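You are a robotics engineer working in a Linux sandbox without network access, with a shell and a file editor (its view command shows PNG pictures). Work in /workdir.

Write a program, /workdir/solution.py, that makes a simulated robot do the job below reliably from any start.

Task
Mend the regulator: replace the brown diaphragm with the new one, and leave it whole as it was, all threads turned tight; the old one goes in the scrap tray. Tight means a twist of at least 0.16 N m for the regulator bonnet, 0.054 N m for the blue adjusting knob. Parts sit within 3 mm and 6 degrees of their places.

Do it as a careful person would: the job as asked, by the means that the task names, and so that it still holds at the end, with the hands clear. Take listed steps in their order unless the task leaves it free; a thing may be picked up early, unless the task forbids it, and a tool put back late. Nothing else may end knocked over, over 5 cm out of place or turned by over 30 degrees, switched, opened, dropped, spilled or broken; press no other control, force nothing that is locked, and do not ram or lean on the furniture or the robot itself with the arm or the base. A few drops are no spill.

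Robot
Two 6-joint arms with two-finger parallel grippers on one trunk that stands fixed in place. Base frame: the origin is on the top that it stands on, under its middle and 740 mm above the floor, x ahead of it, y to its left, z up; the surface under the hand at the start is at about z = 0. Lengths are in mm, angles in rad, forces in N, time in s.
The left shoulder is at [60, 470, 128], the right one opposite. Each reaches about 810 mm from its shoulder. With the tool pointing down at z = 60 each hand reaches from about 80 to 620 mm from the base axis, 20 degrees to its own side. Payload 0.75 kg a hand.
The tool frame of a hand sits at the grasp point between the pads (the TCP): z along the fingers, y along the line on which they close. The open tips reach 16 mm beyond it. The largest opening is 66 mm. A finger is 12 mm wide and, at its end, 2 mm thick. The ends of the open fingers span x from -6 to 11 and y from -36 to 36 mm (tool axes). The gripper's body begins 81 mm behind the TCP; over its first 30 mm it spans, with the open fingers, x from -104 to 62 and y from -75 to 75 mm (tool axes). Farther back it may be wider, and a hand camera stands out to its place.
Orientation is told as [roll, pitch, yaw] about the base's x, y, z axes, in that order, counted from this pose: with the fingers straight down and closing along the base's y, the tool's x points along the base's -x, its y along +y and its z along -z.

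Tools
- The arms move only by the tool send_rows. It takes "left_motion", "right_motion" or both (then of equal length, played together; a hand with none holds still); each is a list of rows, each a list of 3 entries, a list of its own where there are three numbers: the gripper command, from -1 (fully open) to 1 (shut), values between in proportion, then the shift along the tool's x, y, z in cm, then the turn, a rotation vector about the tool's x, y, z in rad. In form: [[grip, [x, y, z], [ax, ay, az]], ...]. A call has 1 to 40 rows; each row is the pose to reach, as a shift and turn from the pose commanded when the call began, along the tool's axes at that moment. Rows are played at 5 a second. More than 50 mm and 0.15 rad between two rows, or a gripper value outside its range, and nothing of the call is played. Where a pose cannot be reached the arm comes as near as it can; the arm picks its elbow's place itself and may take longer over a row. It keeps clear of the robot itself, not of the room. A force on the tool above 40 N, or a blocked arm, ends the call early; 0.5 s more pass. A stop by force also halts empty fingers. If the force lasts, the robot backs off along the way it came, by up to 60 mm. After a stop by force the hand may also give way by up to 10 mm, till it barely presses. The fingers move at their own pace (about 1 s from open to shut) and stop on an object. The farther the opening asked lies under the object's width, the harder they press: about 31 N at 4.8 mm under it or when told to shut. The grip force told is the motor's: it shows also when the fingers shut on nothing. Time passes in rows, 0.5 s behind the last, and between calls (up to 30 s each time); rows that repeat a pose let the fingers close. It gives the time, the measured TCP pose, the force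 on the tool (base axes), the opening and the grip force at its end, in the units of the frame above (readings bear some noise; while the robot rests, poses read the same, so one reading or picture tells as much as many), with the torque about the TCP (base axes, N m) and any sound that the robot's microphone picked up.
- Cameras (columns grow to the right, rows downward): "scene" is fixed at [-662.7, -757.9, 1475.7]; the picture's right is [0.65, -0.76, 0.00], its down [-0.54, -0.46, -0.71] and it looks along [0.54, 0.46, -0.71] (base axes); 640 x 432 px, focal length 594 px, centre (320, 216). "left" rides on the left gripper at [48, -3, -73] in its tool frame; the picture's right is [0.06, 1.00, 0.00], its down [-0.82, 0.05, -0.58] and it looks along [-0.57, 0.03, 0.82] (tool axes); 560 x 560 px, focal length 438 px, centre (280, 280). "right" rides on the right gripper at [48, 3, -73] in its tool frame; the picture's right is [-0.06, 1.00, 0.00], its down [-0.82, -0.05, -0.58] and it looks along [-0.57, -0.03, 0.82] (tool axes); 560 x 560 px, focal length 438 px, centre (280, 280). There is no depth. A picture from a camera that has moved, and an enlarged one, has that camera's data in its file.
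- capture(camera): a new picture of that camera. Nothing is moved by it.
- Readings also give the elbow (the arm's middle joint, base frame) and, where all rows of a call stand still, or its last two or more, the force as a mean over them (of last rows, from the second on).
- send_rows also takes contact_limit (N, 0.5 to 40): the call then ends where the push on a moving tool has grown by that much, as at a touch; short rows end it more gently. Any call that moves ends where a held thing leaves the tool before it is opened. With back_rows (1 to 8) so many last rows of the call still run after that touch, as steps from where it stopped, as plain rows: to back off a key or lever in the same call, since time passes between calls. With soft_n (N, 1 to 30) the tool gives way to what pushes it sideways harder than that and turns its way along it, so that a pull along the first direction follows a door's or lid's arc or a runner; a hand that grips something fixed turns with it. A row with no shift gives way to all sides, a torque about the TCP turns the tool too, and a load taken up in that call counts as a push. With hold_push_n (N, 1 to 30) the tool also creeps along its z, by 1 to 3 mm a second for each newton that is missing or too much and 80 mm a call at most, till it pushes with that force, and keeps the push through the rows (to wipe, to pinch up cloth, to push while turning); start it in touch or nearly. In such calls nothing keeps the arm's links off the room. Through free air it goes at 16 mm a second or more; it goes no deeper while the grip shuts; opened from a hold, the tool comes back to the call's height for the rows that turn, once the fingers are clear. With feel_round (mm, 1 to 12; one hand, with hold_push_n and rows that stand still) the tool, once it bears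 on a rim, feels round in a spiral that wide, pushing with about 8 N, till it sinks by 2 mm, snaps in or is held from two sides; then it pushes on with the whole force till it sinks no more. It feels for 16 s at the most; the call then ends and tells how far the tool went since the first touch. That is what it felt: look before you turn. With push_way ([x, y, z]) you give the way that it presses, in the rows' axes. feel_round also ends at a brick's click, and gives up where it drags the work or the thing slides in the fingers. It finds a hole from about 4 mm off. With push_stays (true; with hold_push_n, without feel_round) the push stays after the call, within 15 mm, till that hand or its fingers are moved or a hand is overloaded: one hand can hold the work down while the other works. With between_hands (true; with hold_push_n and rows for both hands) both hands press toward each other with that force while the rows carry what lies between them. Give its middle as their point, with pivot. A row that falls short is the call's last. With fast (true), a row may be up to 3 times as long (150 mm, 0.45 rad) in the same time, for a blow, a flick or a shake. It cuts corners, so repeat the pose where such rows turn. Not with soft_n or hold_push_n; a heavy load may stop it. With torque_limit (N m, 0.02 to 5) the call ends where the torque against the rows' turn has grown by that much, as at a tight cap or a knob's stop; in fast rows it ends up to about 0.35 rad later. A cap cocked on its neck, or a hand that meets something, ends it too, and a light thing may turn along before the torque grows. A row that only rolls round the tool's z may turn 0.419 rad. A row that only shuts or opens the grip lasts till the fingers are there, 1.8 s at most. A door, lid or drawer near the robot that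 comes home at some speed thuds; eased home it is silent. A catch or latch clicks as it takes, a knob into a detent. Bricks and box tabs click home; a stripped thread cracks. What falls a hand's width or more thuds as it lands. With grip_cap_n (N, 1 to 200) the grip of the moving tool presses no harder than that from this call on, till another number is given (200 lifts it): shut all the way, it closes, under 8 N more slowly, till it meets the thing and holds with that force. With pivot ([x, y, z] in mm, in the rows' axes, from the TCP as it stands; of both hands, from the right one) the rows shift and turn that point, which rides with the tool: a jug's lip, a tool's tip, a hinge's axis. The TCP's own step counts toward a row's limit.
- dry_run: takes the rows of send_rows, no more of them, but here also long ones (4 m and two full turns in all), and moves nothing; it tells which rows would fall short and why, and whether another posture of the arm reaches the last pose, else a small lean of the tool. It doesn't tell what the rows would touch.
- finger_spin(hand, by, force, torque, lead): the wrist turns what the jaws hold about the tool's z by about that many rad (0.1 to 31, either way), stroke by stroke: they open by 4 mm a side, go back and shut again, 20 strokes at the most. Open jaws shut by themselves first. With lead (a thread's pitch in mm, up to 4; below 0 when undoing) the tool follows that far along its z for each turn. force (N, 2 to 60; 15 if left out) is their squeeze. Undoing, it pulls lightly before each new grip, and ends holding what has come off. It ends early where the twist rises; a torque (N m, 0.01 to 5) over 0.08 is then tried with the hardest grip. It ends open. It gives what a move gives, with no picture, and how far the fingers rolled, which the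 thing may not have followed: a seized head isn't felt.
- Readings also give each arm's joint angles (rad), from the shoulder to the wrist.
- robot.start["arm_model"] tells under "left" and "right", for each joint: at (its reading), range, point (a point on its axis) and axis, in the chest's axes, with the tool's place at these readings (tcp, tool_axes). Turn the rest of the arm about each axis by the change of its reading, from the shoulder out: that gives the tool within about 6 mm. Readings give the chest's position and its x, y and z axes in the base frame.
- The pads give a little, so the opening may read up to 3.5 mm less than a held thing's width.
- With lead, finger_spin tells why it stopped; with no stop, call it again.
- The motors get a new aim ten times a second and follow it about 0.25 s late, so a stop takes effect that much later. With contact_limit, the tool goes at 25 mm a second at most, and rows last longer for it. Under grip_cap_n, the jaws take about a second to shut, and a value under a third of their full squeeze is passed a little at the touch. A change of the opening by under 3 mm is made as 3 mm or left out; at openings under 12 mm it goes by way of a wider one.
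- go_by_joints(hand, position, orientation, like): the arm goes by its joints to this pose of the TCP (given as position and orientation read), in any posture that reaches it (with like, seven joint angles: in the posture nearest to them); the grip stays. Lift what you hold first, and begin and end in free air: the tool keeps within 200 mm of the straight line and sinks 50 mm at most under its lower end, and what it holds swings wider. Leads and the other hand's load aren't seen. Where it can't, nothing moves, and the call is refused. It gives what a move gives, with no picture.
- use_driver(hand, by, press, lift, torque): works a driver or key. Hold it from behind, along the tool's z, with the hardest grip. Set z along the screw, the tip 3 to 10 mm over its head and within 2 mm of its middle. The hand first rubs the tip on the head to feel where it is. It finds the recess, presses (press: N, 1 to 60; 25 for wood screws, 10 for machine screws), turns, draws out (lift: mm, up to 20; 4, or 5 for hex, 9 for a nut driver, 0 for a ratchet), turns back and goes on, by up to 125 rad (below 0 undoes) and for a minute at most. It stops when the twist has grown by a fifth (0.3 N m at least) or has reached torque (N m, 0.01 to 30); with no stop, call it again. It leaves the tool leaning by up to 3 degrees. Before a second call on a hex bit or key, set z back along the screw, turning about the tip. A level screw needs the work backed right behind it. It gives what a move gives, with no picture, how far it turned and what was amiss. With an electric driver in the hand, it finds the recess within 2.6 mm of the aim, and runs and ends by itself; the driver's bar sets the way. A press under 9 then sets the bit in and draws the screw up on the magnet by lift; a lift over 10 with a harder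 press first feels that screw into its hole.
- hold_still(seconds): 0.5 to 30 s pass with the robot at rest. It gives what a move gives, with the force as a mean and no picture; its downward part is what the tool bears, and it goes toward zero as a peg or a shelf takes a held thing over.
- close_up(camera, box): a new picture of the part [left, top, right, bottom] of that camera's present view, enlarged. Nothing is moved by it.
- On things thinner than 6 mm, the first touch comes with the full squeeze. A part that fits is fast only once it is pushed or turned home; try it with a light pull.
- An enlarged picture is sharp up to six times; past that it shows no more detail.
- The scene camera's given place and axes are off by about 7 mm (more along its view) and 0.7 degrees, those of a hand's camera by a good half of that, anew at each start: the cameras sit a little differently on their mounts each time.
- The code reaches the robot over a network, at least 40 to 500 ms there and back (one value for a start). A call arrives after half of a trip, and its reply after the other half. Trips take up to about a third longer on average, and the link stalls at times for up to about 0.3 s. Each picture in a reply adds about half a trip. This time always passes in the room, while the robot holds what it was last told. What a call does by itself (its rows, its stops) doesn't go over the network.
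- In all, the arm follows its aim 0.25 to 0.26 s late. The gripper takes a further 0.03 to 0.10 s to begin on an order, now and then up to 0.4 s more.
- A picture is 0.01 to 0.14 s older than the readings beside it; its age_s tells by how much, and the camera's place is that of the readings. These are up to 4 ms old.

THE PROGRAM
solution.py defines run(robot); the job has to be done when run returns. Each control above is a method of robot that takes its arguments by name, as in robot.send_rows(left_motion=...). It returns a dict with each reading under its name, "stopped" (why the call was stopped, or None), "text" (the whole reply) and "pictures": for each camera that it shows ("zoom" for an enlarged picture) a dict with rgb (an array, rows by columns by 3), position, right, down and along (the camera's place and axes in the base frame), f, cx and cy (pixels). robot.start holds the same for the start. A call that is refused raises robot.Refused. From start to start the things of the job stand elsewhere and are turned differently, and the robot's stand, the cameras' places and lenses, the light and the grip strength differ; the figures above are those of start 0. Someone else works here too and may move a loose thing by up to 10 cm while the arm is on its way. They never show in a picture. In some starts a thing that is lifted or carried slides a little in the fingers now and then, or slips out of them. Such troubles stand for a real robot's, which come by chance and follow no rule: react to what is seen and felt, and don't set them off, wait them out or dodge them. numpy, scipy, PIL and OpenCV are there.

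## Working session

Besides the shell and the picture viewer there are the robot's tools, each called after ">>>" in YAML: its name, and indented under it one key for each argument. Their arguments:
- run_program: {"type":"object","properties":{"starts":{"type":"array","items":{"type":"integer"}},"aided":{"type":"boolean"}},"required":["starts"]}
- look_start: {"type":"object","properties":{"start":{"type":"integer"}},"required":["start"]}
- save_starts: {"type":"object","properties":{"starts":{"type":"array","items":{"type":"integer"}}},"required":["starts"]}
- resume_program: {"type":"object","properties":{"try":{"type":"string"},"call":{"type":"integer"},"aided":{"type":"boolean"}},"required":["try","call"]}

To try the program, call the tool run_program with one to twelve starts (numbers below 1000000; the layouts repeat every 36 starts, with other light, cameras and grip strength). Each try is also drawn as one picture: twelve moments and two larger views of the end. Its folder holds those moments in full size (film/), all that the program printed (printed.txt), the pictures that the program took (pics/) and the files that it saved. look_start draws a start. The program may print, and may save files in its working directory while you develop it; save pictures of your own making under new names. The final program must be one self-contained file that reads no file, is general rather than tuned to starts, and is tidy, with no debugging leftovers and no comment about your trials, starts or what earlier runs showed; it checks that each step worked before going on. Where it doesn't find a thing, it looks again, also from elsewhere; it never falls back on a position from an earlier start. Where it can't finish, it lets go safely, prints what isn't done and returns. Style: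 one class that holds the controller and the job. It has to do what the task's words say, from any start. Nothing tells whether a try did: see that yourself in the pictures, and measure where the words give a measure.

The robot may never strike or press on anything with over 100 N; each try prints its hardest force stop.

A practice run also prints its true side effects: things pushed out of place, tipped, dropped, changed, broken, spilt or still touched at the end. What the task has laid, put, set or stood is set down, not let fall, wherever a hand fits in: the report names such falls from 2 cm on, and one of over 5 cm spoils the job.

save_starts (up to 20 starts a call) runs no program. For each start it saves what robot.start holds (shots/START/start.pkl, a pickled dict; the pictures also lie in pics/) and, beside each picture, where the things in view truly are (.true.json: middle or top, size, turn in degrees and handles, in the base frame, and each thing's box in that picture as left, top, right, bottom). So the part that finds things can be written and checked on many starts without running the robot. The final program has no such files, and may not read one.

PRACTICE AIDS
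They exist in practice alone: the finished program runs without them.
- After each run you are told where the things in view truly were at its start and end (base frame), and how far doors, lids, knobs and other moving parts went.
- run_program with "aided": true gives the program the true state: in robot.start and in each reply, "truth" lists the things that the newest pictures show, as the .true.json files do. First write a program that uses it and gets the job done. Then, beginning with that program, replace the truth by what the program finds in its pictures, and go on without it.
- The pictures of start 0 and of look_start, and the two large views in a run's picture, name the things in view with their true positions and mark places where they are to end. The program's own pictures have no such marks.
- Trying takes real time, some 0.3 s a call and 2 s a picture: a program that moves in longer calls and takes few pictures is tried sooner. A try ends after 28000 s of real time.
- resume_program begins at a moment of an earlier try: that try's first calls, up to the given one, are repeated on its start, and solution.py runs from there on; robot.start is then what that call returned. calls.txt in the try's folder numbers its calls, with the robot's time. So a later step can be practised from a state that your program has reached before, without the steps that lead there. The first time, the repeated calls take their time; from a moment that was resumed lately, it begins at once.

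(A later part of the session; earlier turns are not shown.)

```bash
cd /workdir && sed -n 420,830p main.py
```

```text
                chosen, change = np.array(chosen), np.zeros(6)
                change[chosen] = np.linalg.lstsq(jacobian[:, chosen], error, rcond=None)[0]
                scatter = (jacobian ** 2).sum(0) * (0.0013 ** 2 * chosen + (0.05 * change) ** 2)
                options.append((((jacobian @ change - error) ** 2).sum() + scatter.sum(), change))
            if not self.nudge(min(options, key=lambda option: option[0])[1]):
                return False

    def swing(self, rise, joints, point):
        """The turn of the shoulder alone that lifts a point of the tool by this much."""
        tool, jacobian = self.chain(joints)
        lever = jacobian[:3, 1] + np.cross(jacobian[3:, 1], tool[:3, :3] @ point)
        return np.eye(6)[1] * rise / lever[2]

    def creep(self, height, point):
        """Lower a point of the tool by the shoulder alone; False if something bears it up."""
        stalls = 0
        for _ in range(10):
            before = apply(self.tool, point)[2]
            if before < height + 0.4:
                return True
            depth = min(2.5, before - height + 0.3)
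            change = self.swing(-depth - 1.5 * stalls, self.joints + self.offsets, point)
            moved = self.nudge(change, learn=False, pace=0.005)
            stalls = stalls + 1 if before - apply(self.tool, point)[2] < 0.25 * depth else 0
            if not moved or stalls > 2:
                break
        return False

    def roll(self, angle, pace=0.4, advance=0.0, **options):
        """Roll the tool about its axis, clockwise from above, and advance along it."""
        shares = np.linspace(0, 1, int(np.ceil(abs(angle) / pace)) + 1)[1:]
        return self.play(np.outer(shares, [0, 0, advance, 0, 0, angle]), **options)

    def open(self, width):
        self.grip = max(-1.0, 1 - width / 33)
        self.held = self.in_hand = None
        self.play(np.zeros((1, 6)))

    def shut(self, squeeze):
        self.grip = 1.0
        self.play(np.zeros((2, 6)), grip_cap_n=squeeze)

    def gripping(self, width):
        return abs(self.reply['left_finger_gap'] - width) < 4

    def clear_right_hand(self):
        """Send the right hand to its own side if it stands over the left hand's table."""
        for _ in range(3):
            tool = read_pose(self.reply, 'right')
            if tool[1, 3] < -350:
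                return
            aside = [min(tool[0, 3], 280), -self.shoulder[1], max(tool[2, 3], SAFE_HEIGHT - 20)]
            path = apply(inv(tool), np.linspace(tool[:3, 3], aside, 25)[1:])
            rows = [[-1, (point / 10).tolist(), [0, 0, 0]] for point in path]
            self.note(self.robot.send_rows(right_motion=rows))

    # ------------------------------------------------------------ keeping clear

    def obstacles(self, ignore=()):
        """The known things on the table as upright cylinders (x, y, radius, top)."""
        found = [(*apply(self.regulator, [x, y, 0])[:2], *size) for x, y, *size in BULK]
        for part in (NEW, OLD, SPRING, BONNET, TRAY):
            if part.name in self.places and part not in (*ignore, self.held):
                x, y, z = self.places[part.name][:3, 3]
                found.append((x, y, part.radius, z + part.height))
        return np.array(found)

    @staticmethod
    def hull(gap):
        """Points on the outside of the hand, in the tool frame."""
        finger = FINGER_HULL + [0, gap / 2, 0]
        return np.r_[HULL, finger, finger * [1, -1, 1]]

    def crowding(self, tool, gap, things):
        """A cost for the hand opening here: near known things or the robot, or over clutter."""
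        points = apply(tool, self.hull(gap))
        things = np.r_[things, MAST, [(*self.shoulder[:2], 90, 400)]]
        beside = norm(points[:, None, :2] - things[:, :2], axis=2) - things[:, 2]
        room = np.maximum(beside, points[:, 2:] - things[:, 3]).min()
        room = min(room, points[:len(HULL), 2].min() - 10)
        cells = ((points[:len(HULL), :2] - MAP_CORNER[:2]) / MAP_CELL).T[::-1]
        return max(0, 4.5 - room / 5) ** 3 + map_coordinates(self.clutter, cells, order=0).sum() / 2

    def travel(self, goal):
        """Go up, across and down to a goal, no higher than it takes to clear what is between."""
        if goal is None:
            return False
        here, hull = self.tool, self.hull(self.reply['left_finger_gap'])
        if self.held:
            foot = arc(self.held.radius, np.zeros(3), 0, np.pi, 8, None)[0]
            hull = np.r_[hull, apply(self.in_hand, foot)]
        things = self.obstacles()
        height = 0.0
        for share, end in itertools.product(np.linspace(0, 1, 30), (here, goal)):
            position = (here[:3, 3] + share * (goal[:3, 3] - here[:3, 3])) * [1, 1, 0]
            points = apply(pose(position, end[:3, :3]), hull)
            beside = norm(points[:, None, :2] - things[:, :2], axis=2) - things[:, 2]
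            floor = np.where(beside < 20, things[:, 3], 15).max(1)
            height = max(height, (floor + 10 - points[:, 2]).max())
        pace = 18.0 if self.held else 28.0
        for corner in (here, goal):
            if corner[2, 3] < height - 3:
                over = raised(corner, height - corner[2, 3])
                if self.posture(over) is None:
                    over = self.stance(over[:3, 3], bearing(-corner[:3, 0]))
                if not self.move(over, pace):
                    return False
        return self.move(goal, pace)

    # ------------------------------------------------------------ pictures

    def look(self):
        picture = self.robot.capture(camera='left')['pictures']['left']
        joints = self.solve(camera_pose(picture) @ inv(self.read_mount), self.joints)
        self.view = Record(rgb=picture['rgb'], joints=joints, gap=self.reply['left_finger_gap'],
                           focal=picture['f'], centre=np.array([picture['cx'], picture['cy']]) - 0.5)
        return self.develop(self.view)

    def develop(self, view):
        """Give a view its camera pose and its colour planes, blank where the fingers are."""
        view.tool = self.chain(view.joints + self.offsets)[0]
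        view.camera = view.tool @ self.mount
        image = view.rgb.astype(np.float32) / self.gain
        red, green, blue = np.moveaxis(image, 2, 0) / (cv2.blur(image.mean(2), (41, 41)) + 30)
        warmth, rust = red - blue, 3 * red - 4.65 * green + 1.65 * blue
        view.planes = dict(
            any=0.4 * (red + green + blue), dark=-0.6 * (red + green), white=blue, blue=-warmth, green=2 * green - red - blue,
            black=-0.6 * (red + green) - 1.5 * warmth, brown=rust, pale=-rust,
            brass=2 * np.minimum(warmth, 0.3) + 0.3 * red,
            yellow=(green - blue) / (red + green + blue + 0.1))
        fingers = np.zeros(red.shape, np.uint8)
        for side in (-1, 1):
            edge = self.project(view, apply(view.tool, finger_corners(view.gap, side)))
            edge[[0, 4]] = edge[[1, 3]] + 3000 * unit(edge[[0, 4]] - edge[[1, 3]])
            cv2.fillPoly(fingers, [np.int32(edge)], 1)
        view.free = 1 - cv2.dilate(fingers, np.ones((9, 9), np.uint8))
        return view

    @staticmethod
    def project(view, points):
        local = apply(inv(view.camera), points)
        return local[..., :2] / local[..., 2:] * view.focal + view.centre

    @staticmethod
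    def flatten(view, image, corner, cell, size):
        """An image resampled on a level grid that begins at a corner; zero outside the picture."""
        lens = np.array([[view.focal, 0, view.centre[0]], [0, view.focal, view.centre[1]], [0, 0, 1]])
        grid = np.array([[cell, 0, corner[0]], [0, cell, corner[1]], [0, 0, corner[2]], [0, 0, 1]])
        return cv2.warpPerspective(image, lens @ inv(view.camera)[:3] @ grid, size,
                                   flags=cv2.INTER_LINEAR | cv2.WARP_INVERSE_MAP)

    def scan(self, view, outline, centre, half):
        """The place near a centre where an upright outline matches best, and how well (0 to 1)."""
        eye = view.camera[:3, 3] - centre
        edges = outline(eye)
        points, tangents, planes, _ = (column[edges[2] != 'any'] for column in edges)
        inward = 2.2 * unit(np.cross(eye - points, tangents))
        corner, size = centre - [half, half, 0], (int(2 * half / 1.5) + 1,) * 2
        score = 0
        for point, shift, plane in zip(points[::2] + corner, inward[::2], planes[::2]):
            inner, outer = (self.flatten(view, view.planes[plane], point + side * shift, 1.5, size)
                            for side in (1, -1))
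            free = self.flatten(view, view.free, point, 1.5, size)
            score = score + np.clip((inner - outer) / 0.2, -0.5, 1) * free
        row, column = np.unravel_index(score.argmax(), score.shape)
        return corner + 1.5 * np.array([column, row, 0]), score.max() / len(points[::2])

    def candidates(self, view, outline, centre, reach):
        """Likely places of an outline within reach of a centre, the likeliest first."""
        tiles = np.arange(-round(reach / 100 - 0.01), round(reach / 100 - 0.01) + 1) * 100.0
        found = []
        for x, y in itertools.product(tiles, tiles):
            local = apply(inv(view.camera), centre + [x, y, 0])
            if norm(local[:2]) < local[2] + 60 and local[2] > 60:
                found.append(self.scan(view, outline, centre + [x, y, 0], min(reach, 50)))
        return [place for place, score in sorted(found, key=lambda hit: -hit[1]) if score > 0.35]

    def edges(self, view, frame, outline, reach):
        """Seek each edge point across its edge: whether found, where, and the edge's normal."""
        points, tangents, planes, _ = outline
        pixels = self.project(view, apply(frame, points))
        along = unit(self.project(view, apply(frame, points + 0.1 * tangents)) - pixels)
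        normals = np.c_[-along[:, 1], along[:, 0]]
        offsets = np.arange(-reach - 1, reach + 1.01, 0.5)
        profiles = np.zeros((len(points), len(offsets)))
        for plane, slide in itertools.product(set(planes), (-1, 0, 1)):
            own = planes == plane
            at = (pixels + slide * along)[own, None] + normals[own, None] * offsets[:, None]
            profiles[own] += map_coordinates(view.planes[plane], np.moveaxis(at, 2, 0)[::-1],
                                             order=1, mode='nearest') / 3
        slopes = profiles[:, :-4] - profiles[:, 4:]
        slopes[planes == 'any'] = abs(slopes[planes == 'any'])
        best = np.clip(slopes.argmax(1), 1, slopes.shape[1] - 2)
        before, peak, after = (slopes[np.arange(len(best)), best + step] for step in (-1, 0, 1))
        fraction = np.clip((before - after) / (2 * (before - 2 * peak + after) - 1e-9), -1, 1)
        found = (peak > 0.06) & (peak >= before) & (peak >= after)
        return found, pixels + normals * (offsets[best + 2] + fraction / 2)[:, None], normals

    def fit(self, view, shape, guess, spread, reaches, pivot=np.eye(4), masked=True):
        """Refine a pose until the outline lies on the picture's edges.

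        spread tells how far the guess may be off, along and about its own axes through the
        pivot. The result holds the pose and the number and share of points that met an edge.
        """
        frame, prior = guess, 1 / np.square(spread)
        for reach in reaches:
            eye = apply(inv(frame), view.camera[:3, 3])
            outline, scale = shape(eye), view.focal / norm(eye)
            pixels = self.project(view, apply(frame, outline[0]))
            seen = ((pixels > 3) & (pixels < np.array(view.free.shape[::-1]) - 4)).all(1)
            if masked:
                seen[seen] = view.free[tuple(pixels[seen].astype(int).T[::-1])]
            if seen.sum() < 15:
                return Record(pose=guess, hits=0, share=0.0)
            outline = [column[seen] for column in outline]
            points, slack = outline[0], outline[3] * scale
            found, targets, normals = self.edges(
                view, frame, outline, max(2, round(reach * scale + slack.max())))
            for _ in range(4):
                relative = inv(view.camera) @ frame
                local = apply(relative, points)
                misses = ((self.project(view, apply(frame, points)) - targets) * normals).sum(1)
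                slopes = np.c_[normals, -(normals * local[:, :2]).sum(1) / local[:, 2]]
                slopes = slopes * view.focal / local[:, 2:] @ relative[:3, :3]
                jacobian = np.c_[slopes, np.cross(points - pivot[:3, 3], slopes)]
                weights = found / (max(0.4, reach * scale / 6) ** 2 + slack ** 2 + misses ** 2) / 4
                strayed = difference(inv(guess @ pivot) @ frame @ pivot, np.eye(4))
                step = -np.linalg.solve(jacobian.T @ (jacobian * weights[:, None]) + np.diag(prior),
                                        jacobian.T @ (weights * misses) + prior * strayed)
                frame = frame @ pivot @ pose(step[:3], turn(step[3:])) @ inv(pivot)
        good = found & (abs(misses) < max(1.0, 0.4 * scale) + 1.5 * slack)
        return Record(pose=frame, hits=good.sum(), share=good.mean())

    def chart(self, view):
        """Enter in the table's map what this view shows bare (1) and what cluttered (-1)."""
        shade = cv2.GaussianBlur(view.planes['dark'], (0, 0), 1.2)
        slope = np.hypot(cv2.Sobel(shade, -1, 1, 0), cv2.Sobel(shade, -1, 0, 1)) / 8
        busy = (slope > 0.035) | (abs(view.planes['blue']) > 0.25) | (view.planes['green'] > 0.2)
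        marks = np.where(cv2.dilate(np.uint8(busy), np.ones((5, 5), np.uint8)), -1, 1)
        marks = np.float32(marks * cv2.erode(view.free, np.ones((15, 15), np.uint8)))
        flat = self.flatten(view, marks, MAP_CORNER, MAP_CELL, MAP_SIZE)
        local = apply(inv(view.camera), self.cells())
        update = (abs(flat) > 0.9) & (local[..., 2] > 0.8 * norm(local, axis=2) - 20)
        update &= norm(local, axis=2) < 1.5 * view.camera[2, 3]
        self.table[update] = np.sign(flat[update])
        self.clutter = maximum_filter(self.table < 0, 15)

    @staticmethod
    def cells():
        columns, rows = np.meshgrid(*map(np.arange, MAP_SIZE))
        return MAP_CORNER + MAP_CELL * np.stack([columns, rows, 0 * rows], 2)

    def vantage(self, target, distance, yaw):
        """A tool pose from which the camera sees a target, clear of the fingers."""
        for tool in self.attitudes(target, yaw):
            tool[:3, 3] -= tool[:3, :3] @ (self.mount[:3, 3] + distance * GAZE)
            tool[2, 3] = max(tool[2, 3], SAFE_HEIGHT - 20)
            if self.posture(tool) is not None:
                return tool
        return None

    def survey(self, near=None):
        """Views from the survey stations, beginning with those closest to a place."""
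        stations = STATIONS if near is None else sorted(STATIONS, key=lambda station: norm(
            apply(upright([*station[:2], 0], station[2]), [90, 0, 0])[:2] - near[:2, 3]))
        for x, y, yaw in stations:
            self.ascend(SAFE_HEIGHT - 40)
            if self.move(self.stance([x, y, SAFE_HEIGHT], yaw)):
                yield self.look()

    def ascend(self, height):
        tool = self.tool
        if tool[2, 3] < height:
            self.move(self.stance([*tool[:2, 3], height], bearing(-tool[:3, 0])))

    @staticmethod
    def underfoot(view, height=0.0):
        """The point at this height that the camera's gaze falls on."""
        gaze = view.tool[:3, :3] @ GAZE
        return view.camera[:3, 3] + gaze * (height - view.camera[2, 3]) / gaze[2]

    # ------------------------------------------------------------ the regulator

    def spot_regulator(self, view):
        """The regulator's pose in a view, known by its gauges, knob and plate, or None."""
        guesses = [] if self.regulator is None else [self.regulator]
        centre, reach = self.underfoot(view, GAUGES[0, 2]), 120 if guesses else 220
        faces = self.candidates(view, gauge_outline, centre, reach)[:5]
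        knobs = self.candidates(view, bonnet_outline, centre, reach)[:2]
        for knob, face, gauge in itertools.product(knobs, faces, GAUGES):
            if abs(norm(face - knob) - norm(gauge[:2])) < 14:
                guesses.append(upright(face, bearing(face - knob) - bearing(gauge)) @ pose(-gauge))
        for first, second in itertools.permutations(faces, 2):
            if abs(norm(second - first) - norm(GAUGES[1] - GAUGES[0])) < 10:
                between = upright((first + second) / 2, bearing(second - first) - np.pi / 2)
                guesses.append(between @ pose(-GAUGES.mean(0)))
        fits = [self.fit(view, regulator_outline, guess, [15, 15, 15, 0.06, 0.06, 0.06],
                         [7, 5, 3, 2, 1]) for guess in guesses]
        fits = [fit for fit in fits if fit.share > 0.72 and fit.hits > 60]
        return max(fits, key=lambda fit: fit.hits).pose if fits else None

    def find_regulator(self):
        for view in itertools.chain(self.survey(), self.survey()):
            middle = np.median(view.rgb[:180].reshape(-1, 3), axis=0)
            self.gain = np.float32(middle / middle.mean())
            found = self.spot_regulator(self.develop(view))
            if found is not None:
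                self.regulator = upright([*found[:2, 3], 0], bearing(found[:3, 0]))
                return
        raise RuntimeError('the regulator was not found')

    def calibrate(self):
        """Learn the joints' offsets and the camera's mount from views round the regulator."""
        views, sights = [], []
        rolls = (0.6, 1.5, 2.3, 1.1, 0.0, -0.8, -1.6, -2.4, -1.9, -1.1, -0.4, 0.4)
        leans = itertools.cycle(((0, 0), (0.2, 0), (0, 0.2), (-0.2, 0), (0, -0.2)))
        for roll, lean in zip(rolls * 2, leans):
            target = apply(self.regulator, [25, 0, 40])
            rotation = turn([*lean, 0]) @ turn((roll + bearing(target - self.shoulder)) * UP) @ DOWN
            tool = pose(target - rotation @ (self.mount[:3, 3] + 290 * GAZE), rotation)
            if not self.move(raised(tool, max(0.0, 220 - tool[2, 3]))):
                continue
            views.append(self.look())
            found = self.spot_regulator(views[-1])
            if found is not None:
                sights.append((views[-1].joints, inv(views[-1].camera) @ found))
                self.adjust(sights, None)
            if len(sights) == len(rolls):
                break
        if len(sights) < 6:
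            raise RuntimeError('the regulator could not be seen well enough')
        self.adjust(sights, self.find_fingertips(views))
        for view in views:
            self.chart(self.develop(view))

    def find_fingertips(self, views):
        """The point between the fingertips in the camera's frame, from the views' mean picture."""
        view = self.develop(Record(**{**vars(views[0]), 'rgb': np.mean([v.rgb for v in views], 0)}))
        fit = self.fit(view, partial(finger_outline, gap=view.gap), view.tool @ pose(TIPS),
                       [5, 5, 5, 0.005, 0.005, 0.005], [9, 6, 3, 1.5, 0.7, 0.4], masked=False)
        return apply(inv(view.camera), fit.pose[:3, 3]) if fit.share > 0.7 else None

    def adjust(self, sights, fingertips):
        """Fit offsets, mount and the regulator's place to all sightings."""
        def unpack(x):
            mount = pose(self.read_mount[:3, 3] + x[6:9], turn(x[9:12]) @ self.read_mount[:3, :3])
            return x[:6], mount, upright(x[12:15], x[15])

        def misses(x):
            offsets, mount, regulator = unpack(x)
            terms = [difference(self.chain(joints + offsets)[0] @ mount @ seen, regulator)
                     / [0.5, 0.5, 0.5, 0.003, 0.003, 0.003] for joints, seen in sights]
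            if fingertips is not None:
                terms.append((apply(mount, fingertips) - TIPS) / 0.3)
            expected = np.repeat([0.012, 0.05, 4, 0.006], 3)
            return np.r_[np.concatenate(terms), x[:12] / expected, x[14]]

        best = np.r_[self.offsets, difference(self.mount, self.read_mount),
                     self.regulator[:3, 3], bearing(self.regulator[:3, 0])]
        scale = np.r_[np.repeat([0.01, 0.01, 1, 0.01, 1], 3), 0.01]
        for loss in ('soft_l1', 'cauchy'):
            best = least_squares(misses, best, x_scale=scale, loss=loss, f_scale=2, max_nfev=20).x
        self.offsets, self.mount, self.regulator = unpack(best)

    def site(self, view):
        """The regulator's pose as this close view shows it, free of the arm's own small errors."""
        fit = self.fit(view, regulator_outline, self.regulator, [1.5, 1.5, 1, 0.002, 0.002, 0.006],
                       [3, 1.5, 0.8, 0.6])
        return fit.pose if fit.hits > 20 and fit.share > 0.6 else self.regulator

    def mounted(self, place):
        return apart(place, self.regulator) < 20 and place[2, 3] > 40

    def binned(self, place):
        return apart(place, self.places[TRAY.name]) < 40 and place[2, 3] < 20

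    # ------------------------------------------------------------ finding parts

    def detect(self, view, part, near, reach):
        """A part's pose in a view, within reach of a place, or None."""
        if part is TRAY:
            return self.detect_tray(view, near[:3, 3], reach)
        spread = [4, 4, 2.5, 0.08, 0.08, 0.001]
        guesses = itertools.chain([near] * (reach < 100), (
            pose(place) for centre, half in ((near[:3, 3], reach), (near[:3, 3] * [1, 1, 0], reach))
            for place in self.candidates(view, part.outline, centre, half)[:3]))
        for guess in guesses:
            fit = self.fit(view, part.outline, guess, spread, CLOSING_IN)
            if fit.share > 0.55 and fit.hits > 35:
                return fit.pose
        return None

    def detect_tray(self, view, centre, reach):
        """The middle of a tray-sized patch of yellow near a centre, or None."""
        corner = np.array([centre[0] - reach - 60, centre[1] - reach - 60, TRAY.height / 2])
        flat = self.flatten(view, self.yellow(view), corner, 2.0, (int(reach + 60),) * 2)
        disc = np.float32(np.hypot(*np.mgrid[-30:31, -30:31]) < 30)
        score = cv2.filter2D(flat, -1, disc / disc.sum(), borderType=cv2.BORDER_CONSTANT)
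        if score.max() < 0.35:
            return None
        row, column = np.unravel_index(score.argmax(), score.shape)
        return pose([corner[0] + 2 * column, corner[1] + 2 * row, 0])

    def yellow(self, view):
        """A view's pixels: 1 if yellow, -1 if not, 0 behind the fingers or the held part."""
        marks = np.float32(np.where(view.planes['yellow'] > 0.15, 1, -1) * view.free)
        if self.held:
            rims = [arc(self.held.radius + 2, z * UP, 0, np.pi, 16, None)[0]
                    for z in (0, min(self.held.height, 40))]
            pixels = self.project(view, apply(view.tool @ self.in_hand, np.concatenate(rims)))
            cv2.fillConvexPoly(marks, cv2.convexHull(np.int32(pixels)), 0)
```

```bash
cd /workdir && sed -n 830,1300p main.py
```

```text
            cv2.fillConvexPoly(marks, cv2.convexHull(np.int32(pixels)), 0)
        return marks

    def search(self, part):
        """Survey the table for a part; a second view from aside tells it from a picture of it."""
        last = self.places.pop(part.name, None)
        for view in self.survey(last):
            if not self.held:
                self.chart(view)
            found = self.detect(view, part, pose(self.underfoot(view)), 220)
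            if found is None:
                continue
            for yaw in bearing(found[:3, 3] - self.shoulder) + np.array([0.6, -0.6, 0.0]):
                tool = self.vantage(found[:3, 3], 400, yaw)
                if tool is not None and apart(tool, view.tool) > 50 and self.move(tool):
                    second = self.look()
                    again = self.detect(second, part, found, 40)
                    if again is not None and apart(again, found) < (35 if part is TRAY else 8):
                        self.places[part.name] = again
                        if not self.held:
                            self.chart(second)
                        return
                    break
        raise RuntimeError(f'the {part.name} was not found')

    def relocate(self, part):
        """Look for a part that is not where it was: first round that place, then everywhere."""
        last = self.places[part.name]
        self.ascend(SAFE_HEIGHT - 40)
        tool = self.vantage(last[:3, 3] * [1, 1, 0], 400, bearing(last[:3, 3] - self.shoulder))
        if self.move(tool):
            view = self.look()
            found = self.detect(view, part, last, 130)
            if found is not None:
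                self.places[part.name] = found
                return
        self.search(part)

    def bare_spot(self, part):
        """A bare place on the table near the regulator, with room for the hand."""
        cells = self.cells()[::5, ::5].reshape(-1, 3)
        bare = distance_transform_edt(self.table > 0)[::5, ::5].ravel() * MAP_CELL
        things = self.obstacles()
        room = norm(cells[:, None, :2] - things[:, :2], axis=2) - things[:, 2]
        wanted = np.where(things[:, 3] > 80, 105, 55 + part.height / 2)
        cost = norm(cells - self.regulator[:3, 3], axis=1)
        cost += 10 * np.maximum(0, part.radius + 25 - bare)
        cost += 3 * np.maximum(0, wanted - room).max(1)
        cost += 3 * np.maximum(0, apply(inv(self.regulator), cells)[:, 0] + 20)
        reach = (cells - self.shoulder)[:, :2]
        cost += 20 * np.maximum(0, 25 - reach @ [np.sin(WAIST_RANGE[1]), np.cos(WAIST_RANGE[1])])
        cost += 10 * np.maximum(0, abs(norm(reach, axis=1) - 360) - 180)
        return pose(cells[cost.argmin()])

    # ------------------------------------------------------------ handling parts

    def grasp_pose(self, part, place, attempt=0, leans=LEANS):
        """The best tool pose to take a part that stands at a place, or to stand it there."""
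        grip = self.in_hand if self.held else pose(PADS, DOWN)
        point = apply(place, (0 if self.held else part.pinch) * UP)
        outward = bearing(point - self.shoulder)
        if self.mounted(place):
            options = [(bearing(self.regulator[:3, 0]) - 0.8 * (attempt % 2), 0.0, 0.0)]
        else:
            options = [(outward + roll, lean, 2 * abs(roll - attempt % 3 * 0.6) + 80 * lean
                        + 15 * (lean > UPRIGHT))
                       for roll in np.arange(-2.7, 2.8, 0.3) for lean in leans]
        things, tools = self.obstacles((part, TRAY) if self.binned(place) else (part,)), []
        for yaw, lean, cost in options:
            rise = (part.radius if self.held else 8) * np.sin(lean)
            tool = leaning(point + rise * UP, yaw, lean, yaw) @ inv(grip)
            tools.append((cost + self.crowding(tool, part.opening, things), tool))
        for _, tool in sorted(tools, key=lambda option: option[0]):
            ends = (tool, tool @ pose(-(part.height - part.pinch + 30) * UP))
            if all(self.posture(end, MARGIN + SPARE) is not None for end in ends) and self.admits(tool):
                return tool
        raise RuntimeError(f'the place for the {part.name} is out of reach')

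    def pick(self, part, attempt):
        """Take hold of a part, looking at it anew on the way down."""
        self.open(part.opening)
        place = self.places[part.name]
        grasp = self.grasp_pose(part, place, attempt)
        above = part.height - part.pinch + 24
        if not self.travel(grasp @ pose(-above * UP)):
            return False
        for back in (above, 0, 0):
            found = self.detect(self.look(), part, place, 40)
            if found is None or (back == 0 and apart(found, place) > 6):
                self.move(self.tool @ pose(-(above - back) * UP), 12)
                self.relocate(part)
                return False
            shift = apply(found, part.pinch * UP) - apply(place, part.pinch * UP)
            place = self.places[part.name] = found
            grasp = pose(shift) @ grasp
            if norm(shift) > 15:
                return False
            if back:
                self.settle(grasp @ pose(-back * UP), 2.0, 3.0)
                self.move(raised(grasp, 2), 8)
            elif self.settle(grasp, 0.9, 1.0, tries=0):
                break
            if not self.settle(grasp, 0.7, 0.8) and not self.settle(grasp, 2.0, 2.0, tries=0):
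                return False
        self.shut(part.squeeze)
        return self.take(part, place)

    def take(self, part, place):
        """Begin to carry the part that the jaws have shut on; False if they have missed it."""
        if not self.gripping(part.width):
            self.open(part.opening)
            return False
        view = self.look()
        place = inv(view.tool) @ place
        axis = DOWN @ place[:3, 2]
        guess = pose(place[:3, 3] * [1, 0, 1], DOWN @ turn([0, np.arctan2(axis[0], axis[2]), 0]))
        fit = self.fit(view, part.outline, view.tool @ guess, [1.5, 0.7, 0.7, 0.015, 0.02, 0.001],
                       CLOSING_IN, pose(part.pinch * UP))
        self.held = part
        self.in_hand = self.grasped = inv(view.tool) @ fit.pose if fit.share > 0.5 else guess
        return True

    def inspect(self):
        """See whether the held part has slid or swung in the fingers; False if it is gone."""
        part = self.held
        self.places[part.name] = self.tool @ self.in_hand
        if not self.gripping(part.width):
            self.open(part.opening)
            return False
        view = self.look()
        best, best_score = self.in_hand, 0.45
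        for lean, slide in itertools.product((0, 0.17, -0.17, 0.34, -0.34), (0, 4, 8, -4, 12, 16, 21)):
            guess = pose(PADS, turn([0, lean, 0])) @ pose(slide * UP - PADS) @ self.grasped
            fit = self.fit(view, part.outline, view.tool @ guess, [0.5, 0.7, 3, 0.015, 0.12, 0.001],
                           CLOSING_IN, pose(apply(inv(guess), PADS)))
            score = fit.share - 0.004 * abs(slide) - 0.3 * abs(lean)
            if score > best_score and fit.hits > 25:
                best, best_score = inv(view.tool) @ fit.pose, score
            if best_score > 0.85:
                break
        self.in_hand = best
        self.places[part.name] = view.tool @ best
        return True

    def lift(self, height):
        """Raise the held part straight up till its foot is at this height."""
        rise = height - (self.tool @ self.in_hand)[2, 3]
        goal = raised(self.tool, rise)
        if self.posture(goal) is None:
            goal = self.tool @ pose(-rise * UP)
        return rise < 0 or self.move(goal, 8)

    def release(self, part):
        """Let go and draw the hand straight back; the part's pose as then seen, or None."""
        place = self.tool @ self.in_hand
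        self.relax()
        self.open(part.opening)
        self.move(self.tool @ pose(-(part.height - part.pinch + 26) * UP), 8)
        found = self.detect(self.look(), part, place, 40)
        self.places[part.name] = place if found is None else found
        return found

    def carry(self, place, height):
        """Carry the held part to a height above a place; False if it does not get there."""
        return self.travel(raised(place, height) @ inv(self.in_hand)) and self.inspect()

    def set_down(self, part, place):
        """Lower the held part onto a place and let go; its pose as then seen, or None."""
        if not self.move(raised(place, 4) @ inv(self.in_hand), 8) or not self.inspect():
            return None
        self.creep(place[2, 3] - 0.5, self.in_hand[:3, 3])
        return self.release(part)

    def over_tray(self, spot):
        """Whether all that the last view shows round a spot is the tray's yellow."""
        flat = self.flatten(self.view, self.yellow(self.view), spot[:3, 3] - [34, 34, 0], 2.0, (35, 35))
        return (flat > 0.5).sum() > max(40, 12 * (flat < -0.5).sum())

    def park(self, part):
        """Stand the held part on a bare spot of the table."""
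        spot = self.bare_spot(part)
        place = self.grasp_pose(part, spot, leans=[0.0]) @ self.in_hand
        found = self.set_down(part, place) if self.carry(place, 22) else None
        if self.held:
            self.table[norm(self.cells() - spot[:3, 3], axis=2) < 10] = 0
        return found is not None and tilt(found) < 0.15

    def discard(self, part):
        """Lay the held part in the scrap tray."""
        spot = raised(self.places[TRAY.name], TRAY.floor)
        place = self.grasp_pose(part, spot) @ self.in_hand
        if not self.carry(place, TRAY.height + 10):
            return False
        if not self.over_tray(spot):
            self.relocate(TRAY)
            return False
        found = self.set_down(part, place)
        return found is not None and apart(found, spot) < 25

    def install(self, part):
        """Lower the held part into its place in the regulator, guided by sight of both."""
        if tilt(self.in_hand) > UPRIGHT:
            self.park(part)
            return False
        site = self.regulator
        clear = self.obstacles()
        clear = clear[norm(clear[:, :2] - site[:2, 3], axis=1) < 20, 3].max() + 8
        if not self.travel(raised(site, clear + 4) @ inv(self.in_hand)):
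            return False
        hover = part.entry + 3.5
        for height in [clear] + [hover + 12] * int(clear > hover + 25) + [hover] * 4:
            if not self.inspect():
                return False
            if tilt(self.in_hand) > UPRIGHT:
                self.lift(clear)
                return False
            site, foot = self.site(self.view), self.in_hand[:3, 3]
            entry = self.posture(raised(site, part.entry) @ inv(self.in_hand))
            if height == hover:
                goal = self.chain(entry + self.swing(hover - part.entry, entry, foot))[0]
                if self.settle(goal, 1.3 * part.play, 1.0, foot, tries=0):
                    break
            else:
                goal = raised(site, height) @ inv(self.in_hand)
            if self.tool[2, 3] > goal[2, 3] + 7:
                self.move(raised(goal, 3), 6)
            self.settle(goal, part.play if height == hover else 1.0, 0.8 if height == hover else 2, foot)
        self.creep(site[2, 3] + part.drop, foot)
        if not self.inspect():
            return False
        if self.places[part.name][2, 3] > site[2, 3] + part.drop + 1.5 or tilt(self.places[part.name]) > 0.1:
            self.lift(clear)
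            if self.inspect():
                self.park(part)
            return False
        found = self.release(part)
        if found is None:
            return False
        seated = inv(self.site(self.view)) @ found
        return norm(seated[:2, 3]) < 1.8 and abs(seated[2, 3] - part.seat) < 2 and tilt(seated) < 0.07

    def bring(self, part, deliver):
        """Pick a part up and deliver it, starting over whenever a check fails."""
        for attempt in range(8):
            if self.held is None:
                if not self.pick(part, attempt):
                    continue
                place = self.places[part.name]
                if not self.lift(place[2, 3] + (18 if self.mounted(place) else 12)) or not self.inspect():
                    continue
            elif not self.inspect():
                continue
            if deliver(part):
                return
        raise RuntimeError(f'the {part.name} could not be put in its place')

    # ------------------------------------------------------------ threads

    def grip_thread(self, thread, wrist):
        """Shut the jaws on the knob or the bonnet, on its axis and with the wrist at this angle."""
        self.open(BONNET.opening)
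        self.roll(self.joints[5] - wrist)
        yaw = bearing(-self.tool[:3, 0])
        goal = upright(apply(self.regulator, thread.pinch * UP), yaw) @ HANGING @ pose(-PADS)
        if abs(goal[2, 3] - self.tool[2, 3]) > 8:
            self.move(goal, 10)
        self.settle(goal, 0.8, 1.5)
        self.shut(200)
        if not self.gripping(BONNET.width + 1):
            raise RuntimeError(f'the {thread.name} could not be gripped')

    def knob_height(self):
        """Rise off the knob and measure the height of its top."""
        self.open(BONNET.opening)
        over = raised(self.regulator, 180) @ HANGING
        self.ascend(over[2, 3])
        self.move(over)
        view = self.look()
        site = self.site(view)
        fit = self.fit(view, bonnet_outline, raised(site, 53), [0.2, 0.2, 5, 0.002, 0.002, 0.001],
                       [5, 3, 1.5, 0.8])
        return (inv(site) @ fit.pose)[2, 3] + BONNET.height if fit.share > 0.4 else np.nan

    def unscrew(self, thread, angle):
        strokes = int(np.ceil(angle / 4.4))
        for _ in range(strokes):
            self.grip_thread(thread, 1.7 - angle / strokes)
            self.roll(-angle / strokes, 0.25, -angle / strokes * PITCH / (2 * np.pi))

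    def tighten(self, thread):
        """Turn in strokes till the twist rises, then in small steps till it is high enough."""
        for _ in range(int(thread.turns * 2 * np.pi / 3.8) + 5):
            self.grip_thread(thread, 2.2)
            if self.roll(3.8, 0.1, 3.8 * PITCH / (2 * np.pi), torque_limit=thread.brake):
                continue
            twists = [self.twist()]
            while len(twists) < 12 and np.mean(twists[-2:]) < thread.twist:
                self.roll(0.035)
                twists.append(self.twist())
            if np.mean(twists[-2:]) >= thread.least:
                self.relax()
                return
        raise RuntimeError(f'the {thread.name} did not come tight')

    def twist(self):
        return self.reply['left_ft_torque'][2]

    # ------------------------------------------------------------ the job

    def prepare(self):
        self.clear_right_hand()
        self.find_regulator()
        self.calibrate()
        for part, height in ((OLD, OLD.seat), (SPRING, SPRING.seat), (BONNET, 52)):
            self.places[part.name] = raised(self.regulator, height)
        self.search(NEW)
        self.search(TRAY)

    def back_off_knob(self):
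        self.travel(raised(self.regulator, 185) @ HANGING)
        self.closed_height = self.knob_height()
        missing = KNOB_THREAD.turns
        for _ in range(3):
            self.unscrew(KNOB_THREAD, 2 * np.pi * missing)
            missing = KNOB_THREAD.turns - (self.knob_height() - self.closed_height) / PITCH
            if not missing > 0.8:
                return
        raise RuntimeError('the knob did not turn')

    def remove_bonnet(self):
        angle = 2 * np.pi * BONNET_THREAD.turns
        for _ in range(5):
            self.unscrew(BONNET_THREAD, angle)
            before = self.tool
            self.move(raised(before, 7) @ upright([0, 0, 0], -0.15), 2)
            if self.tool[2, 3] > before[2, 3] + 4:
                self.take(BONNET, raised(self.regulator, BONNET.seat + self.tool[2, 3] - before[2, 3]))
                if self.held:
                    self.lift(SPRING.seat + SPRING.height + 8)
                return self.bring(BONNET, self.park)
            self.move(before, 2)
            angle = 4.0
        raise RuntimeError('the bonnet did not come off')

    def close_regulator(self):
        self.tighten(BONNET_THREAD)
        self.tighten(KNOB_THREAD)
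        if abs(self.knob_height() - self.closed_height) > 1.2:
            raise RuntimeError('the knob does not stand at its former height')

    def withdraw(self):
        """Put down whatever is still held and take the hand clear."""
        for _ in range(3):
            with suppress(RuntimeError):
                if self.held and self.inspect():
                    self.park(self.held)
        if self.held:
            down = inv(self.aim)[:3, :3] @ -UP * (self.tool @ self.in_hand)[2, 3]
            self.play(np.outer(np.linspace(0, 1, 21)[1:], [*down, 0, 0, 0]), contact_limit=15)
        self.open(66)
        self.ascend(SAFE_HEIGHT - 40)

    def run(self):
        steps = [('find the regulator, the new diaphragm and the tray', self.prepare),
                 ('back off the knob', self.back_off_knob),
                 ('take off the bonnet', self.remove_bonnet),
                 ('take out the spring', partial(self.bring, SPRING, self.park)),
                 ('scrap the brown diaphragm', partial(self.bring, OLD, self.discard)),
                 ('fit the new diaphragm', partial(self.bring, NEW, self.install)),
                 ('put back the spring', partial(self.bring, SPRING, self.install)),
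                 ('put back the bonnet', partial(self.bring, BONNET, self.install)),
                 ('tighten the bonnet and the knob', self.close_regulator)]
        try:
            while steps:
                steps[0][1]()
                steps.pop(0)
            print('The regulator is mended.')
        except (RuntimeError, self.robot.Refused) as trouble:
            print(f'Stopped: {trouble}. Not done: ' + '; '.join(name for name, _ in steps) + '.')
        with suppress(self.robot.Refused):
            self.withdraw()


def run(robot):
    RegulatorRepair(robot).run()
```

```bash
cd /workdir && cat hook.py mk.sh dbg.sh bench.py dev/ed1.py pics.py; ls; ls runs 2>/dev/null | tail -20
```

```text
# ======== development hooks (not part of the final program) ========
import pickle as _pk, time as _tm, traceback as _tb
np.set_printoptions(suppress=True, precision=2, linewidth=220)
class Logged:
    def __init__(s,robot):
        s._r=robot; s.start=robot.start; s.Refused=robot.Refused; s.log=[('start',{},s._strip(robot.start))]; s.truth={}
    def _strip(s,rep):
        o=dict(rep); o['pictures']={c:{**{k:v for k,v in p.items() if k!='rgb'},'png':cv2.imencode('.png',p['rgb'][:,:,::-1])[1]} for c,p in rep.get('pictures',{}).items()}
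        return o
    def __getattr__(s,n):
        f=getattr(s._r,n)
        def g(**kw):
            rep=f(**kw); s.log.append((n,kw,s._strip(rep)))
            x=' | '.join(l for l in rep['text'].split('\n') if not l.startswith(('t:','left_','right_','chest','left joints','right joints')))
            if n not in('capture','close_up') and (x.strip() or rep.get('stopped')): _p('!!',rep.get('stopped'),x[:300])
            for t in rep.get('truth',[]):
                if 'centre' in t and any(k in t['name'] for k in('diaph','bonnet','knob','spring','tray','leaflet')):
                    k=(t['centre'],t.get('tilt'))
                    if s.truth.get(t['name'])!=k: s.truth[t['name']]=k;_p('   TRUE',t['name'],t['centre'],'tilt',t.get('tilt'),t.get('foot_top_z'))
            return rep
        return g
_D=Record(f=None,depth=0,robot=None)
def _p(*a):
    if _D.f: print('%4d'%(len(_D.robot.log)-1),' '*_D.depth,*a,file=_D.f,flush=True)
def _s(x):
    if isinstance(x,np.ndarray) and x.shape==(4,4): return '<%s t%.1f y%.0f>'%(x[:3,3].round(1),np.degrees(tilt(x)),np.degrees(bearing(x[:3,0]*np.sign(x[2,2]))))
    if isinstance(x,Record):
        if hasattr(x,'name'): return x.name
        if hasattr(x,'share'): return 'fit(%s %d %.2f)'%(_s(x.pose),x.hits,x.share)
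        return 'view'
    if isinstance(x,(tuple,list)): return '('+','.join(map(_s,x))+')'
    if isinstance(x,(float,np.floating)): return '%.2f'%x
    if callable(x): return getattr(x,'__name__','f')
    return str(x)
def _wrap(name,big):
    f=getattr(RegulatorRepair,name)
    def g(self,*a,**k):
        if big: _p('>',name,*map(_s,a),'t=%s'%self.reply['t'])
        n=len(_D.robot.log);_D.depth+=1
        try: r=f(self,*a,**k)
        finally: _D.depth-=1
        x=''
        if name in('settle','move','creep'):
            if name=='settle' and len(_D.robot.log)==n and k.get('tries')==0: return r
            x='n=%d at %s'%(len(_D.robot.log)-n,_s(self.tool))
            if name!='creep' and a[0] is not None: x+=' err %s'%difference(a[0],self.tool)[:3].round(1)
            x+=' F%s'%self.reply['left_wrist_force']
        if name=='inspect' and self.held: x='in_hand %s axis %s place %s'%(self.in_hand[:3,3],np.degrees(self.in_hand[:2,2]).round(1),_s(self.places[self.held.name]))
        if name=='shut': x='gap %s force %s'%(self.reply['left_finger_gap'],self.reply['left_gripper_force'])
        if name=='roll': x='q6 %.2f T%s F%s %s'%(self.joints[5],self.reply['left_ft_torque'],self.reply['left_wrist_force'],_s(self.tool))
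        if name=='calibrate': x='offsets %s mount %s reg %s gain %s lag %s'%(np.degrees(self.offsets),difference(self.mount,self.read_mount)*[1,1,1,57,57,57],_s(self.regulator),self.gain,(self.lag*1e3).round(0).tolist())
        if name=='fit': _p('  fit',getattr(a[1],'__name__','part')[:6],_s(r));return r
        _p('<' if big else ' ',name,*([] if big or name in('move','settle') else map(_s,a)),'->',_s(r),x)
        return r
    setattr(RegulatorRepair,name,g)
for _n in 'find_regulator calibrate search relocate pick set_down park discard install bring tighten unscrew release back_off_knob remove_bonnet withdraw'.split(): _wrap(_n,True)
for _n in 'move settle creep roll shut detect inspect spot_regulator site bare_spot grasp_pose knob_height over_tray fit find_fingertips admits'.split(): _wrap(_n,False)
def run(robot,out='dbg.txt'):
    _D.robot=robot=Logged(robot);_D.f=open(out,'w');_D.job=job=RegulatorRepair(robot);t=_tm.process_time()
    try: job.run()
    except Exception: _tb.print_exc();_p(_tb.format_exc())
    finally:
        print('calls',len(robot.log),'t',job.reply['t'],'cpu %.0f'%(_tm.process_time()-t))
        if out=='dbg.txt': _pk.dump(robot.log,open('log.pkl','wb'))
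cd /workdir; cat main.py hook.py > solution.py; python3 -c "import solution"
# usage: dbg.sh run from to [fit]
d=$(ls -d /workdir/runs/$1* | tail -1); awk -v a=${2:-0} -v b=${3:-99999} '$1>=a && $1<=b' $d/dbg.txt | (if [ -z "$4" ]; then grep -v '  fit '; else cat; fi) | sed 's/  */ /g' | cut -c1-200
# offline access to recorded views, with each run's calibration taken from its dbg.txt
import re,glob,numpy as np,cv2,functools
from ld import load
import main as M
from main import *
np.set_printoptions(suppress=True,precision=2,linewidth=200)
num=lambda s:np.array([float(x) for x in re.findall(r'-?\d+\.?\d*(?:e-?\d+)?',s)])
def frame_of(s):
    v=num(s);return upright(v[:3],np.radians(v[4]))
class Run:
    def __init__(s,p):
        s.dir=sorted(glob.glob('runs/%s'%p))[-1];s.L=load(s.dir);s.lines=open(s.dir+'/dbg.txt').read().split('\n');s.name=p
        class R: start=s.L[0][2]
        j=s.job=RegulatorRepair(R)
        l=next(l for l in s.lines if '< calibrate' in l)
        m=re.search(r'offsets (\[.*?\]) mount (\[.*?\]) reg (<.*?>) gain (\[.*?\])',l)
        j.offsets=np.radians(num(m[1]));d=num(m[2])
        j.mount=pose(j.read_mount[:3,3]+d[:3],turn(d[3:]/57)@j.read_mount[:3,:3])
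        j.regulator=frame_of(m[3]);j.gain=np.float32(num(m[4]))
    def reply(s,i): return next(s.L[k][2] for k in range(i,-1,-1) if 'left_joint angles' in s.L[k][2])
    def view(s,i):
        p=s.L[i][2]['pictures']['left'];j=s.job;rep=s.reply(i)
        q=j.solve(camera_pose(p)@inv(j.read_mount),np.take(rep['left_joint angles'],JOINTS))
        return j.develop(Record(rgb=p['rgb'],joints=q,gap=rep['left_finger_gap'],focal=p['f'],centre=np.array([p['cx'],p['cy']])-.5))
    def find(s,pat):
        return [(int(l.split()[0]),l) for l in s.lines if re.search(pat,l) and l.split()[0].isdigit()]
    def truth(s,i,name):
        for k in range(i,-1,-1):
            for t in s.L[k][2].get('truth',[]):
                if t['name']==name and 'centre' in t: return t
def draw(j,v,shape,frame,z=1,im=None,col=(0,255,0)):
    if im is None: im=cv2.resize(v.rgb[:,:,::-1],None,fx=z,fy=z,interpolation=cv2.INTER_CUBIC).copy()
    eye=apply(inv(frame),v.camera[:3,3])
    for p in j.project(v,apply(frame,shape(eye)[0])):
        cv2.circle(im,tuple(np.int32(np.round(((p+.5)*z-.5)*16))),22,col,-1,cv2.LINE_AA,4)
    return im
def sheet(ims,cols,fn='v/a.jpg',labels=None):
    ims=list(ims)
    if labels:
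        for im,l in zip(ims,labels): cv2.putText(im,str(l),(4,16),0,.55,(0,0,255),2)
    ims+=[np.zeros_like(ims[0])]*(-len(ims)%cols)
    cv2.imwrite(fn,np.vstack([np.hstack(ims[k:k+cols]) for k in range(0,len(ims),cols)]),[1,88])
import re
s=open('main.py').read()
def rep(a,b,n=1):
    global s
    assert s.count(a)==n,(s.count(a),a)
    s=s.replace(a,b)
def meth(name,new):
    """replace a whole method (with decorator kept)"""
    global s
    m=re.search(r'    def %s\(.*?(?=\n    (?:def |@|# ---)|\n\ndef run)'%name,s,re.S)
    assert m,name
    s=s[:m.start()]+new.strip('\n')+'\n'+s[m.end():]
import sys,glob
from ld import *
from mont import mont
d=sys.argv[1] if sys.argv[1]!='last' else sorted(glob.glob('runs/*'))[-1]
L=load(d)
ims=[(i,list(r['pictures'].values())[0]['rgb'][:,:,::-1].copy()) for i,(n,k,r) in enumerate(L) if n in('capture','close_up')]
sc=float(sys.argv[2]);cols=int(sys.argv[3])
if len(sys.argv)>4: ims=eval('ims'+sys.argv[4]) if sys.argv[4][0]=='[' else [m for m in ims if m[0] in eval(sys.argv[4]+',')]
o=[]
for i,m in ims:
    m=cv2.resize(m,None,fx=sc,fy=sc,interpolation=cv2.INTER_AREA if sc<1 else cv2.INTER_CUBIC);cv2.putText(m,str(i),(4,18),0,.6,(0,255,0),2);o.append(m)
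cv2.imwrite('v/a.jpg',mont(o,cols),[1,90]);print(len(o))
bench.py
cal1.pkl
cal1.py
cal25.pkl
core.py
dbg.sh
dev
devlog.py
geo10.py
geo2.pkl
geo2.py
geo3.py
geo4.py
geo5.py
geo6.py
geo7.py
geo8.py
geo9.py
hook.py
last.sh
lay.py
ld.py
lib1.py
lib2.py
main.py
mk.sh
mont.py
old
pics
pics.py
rp.py
runs
shots
solution.py
start0
t1.py
t10.py
t2.py
t3.py
t4.py
t5.py
t6.py
t7.py
t8.py
t9.py
v
020_start8
021_start8
022_start8
023_start8
024_start8
025_start8
026_start8
027_start0
027_start1
027_start2
027_start3
027_start4
027_start5
028_start0
029_start2
030_start2
030_start4
030_start9
031_start4
031_start9
```

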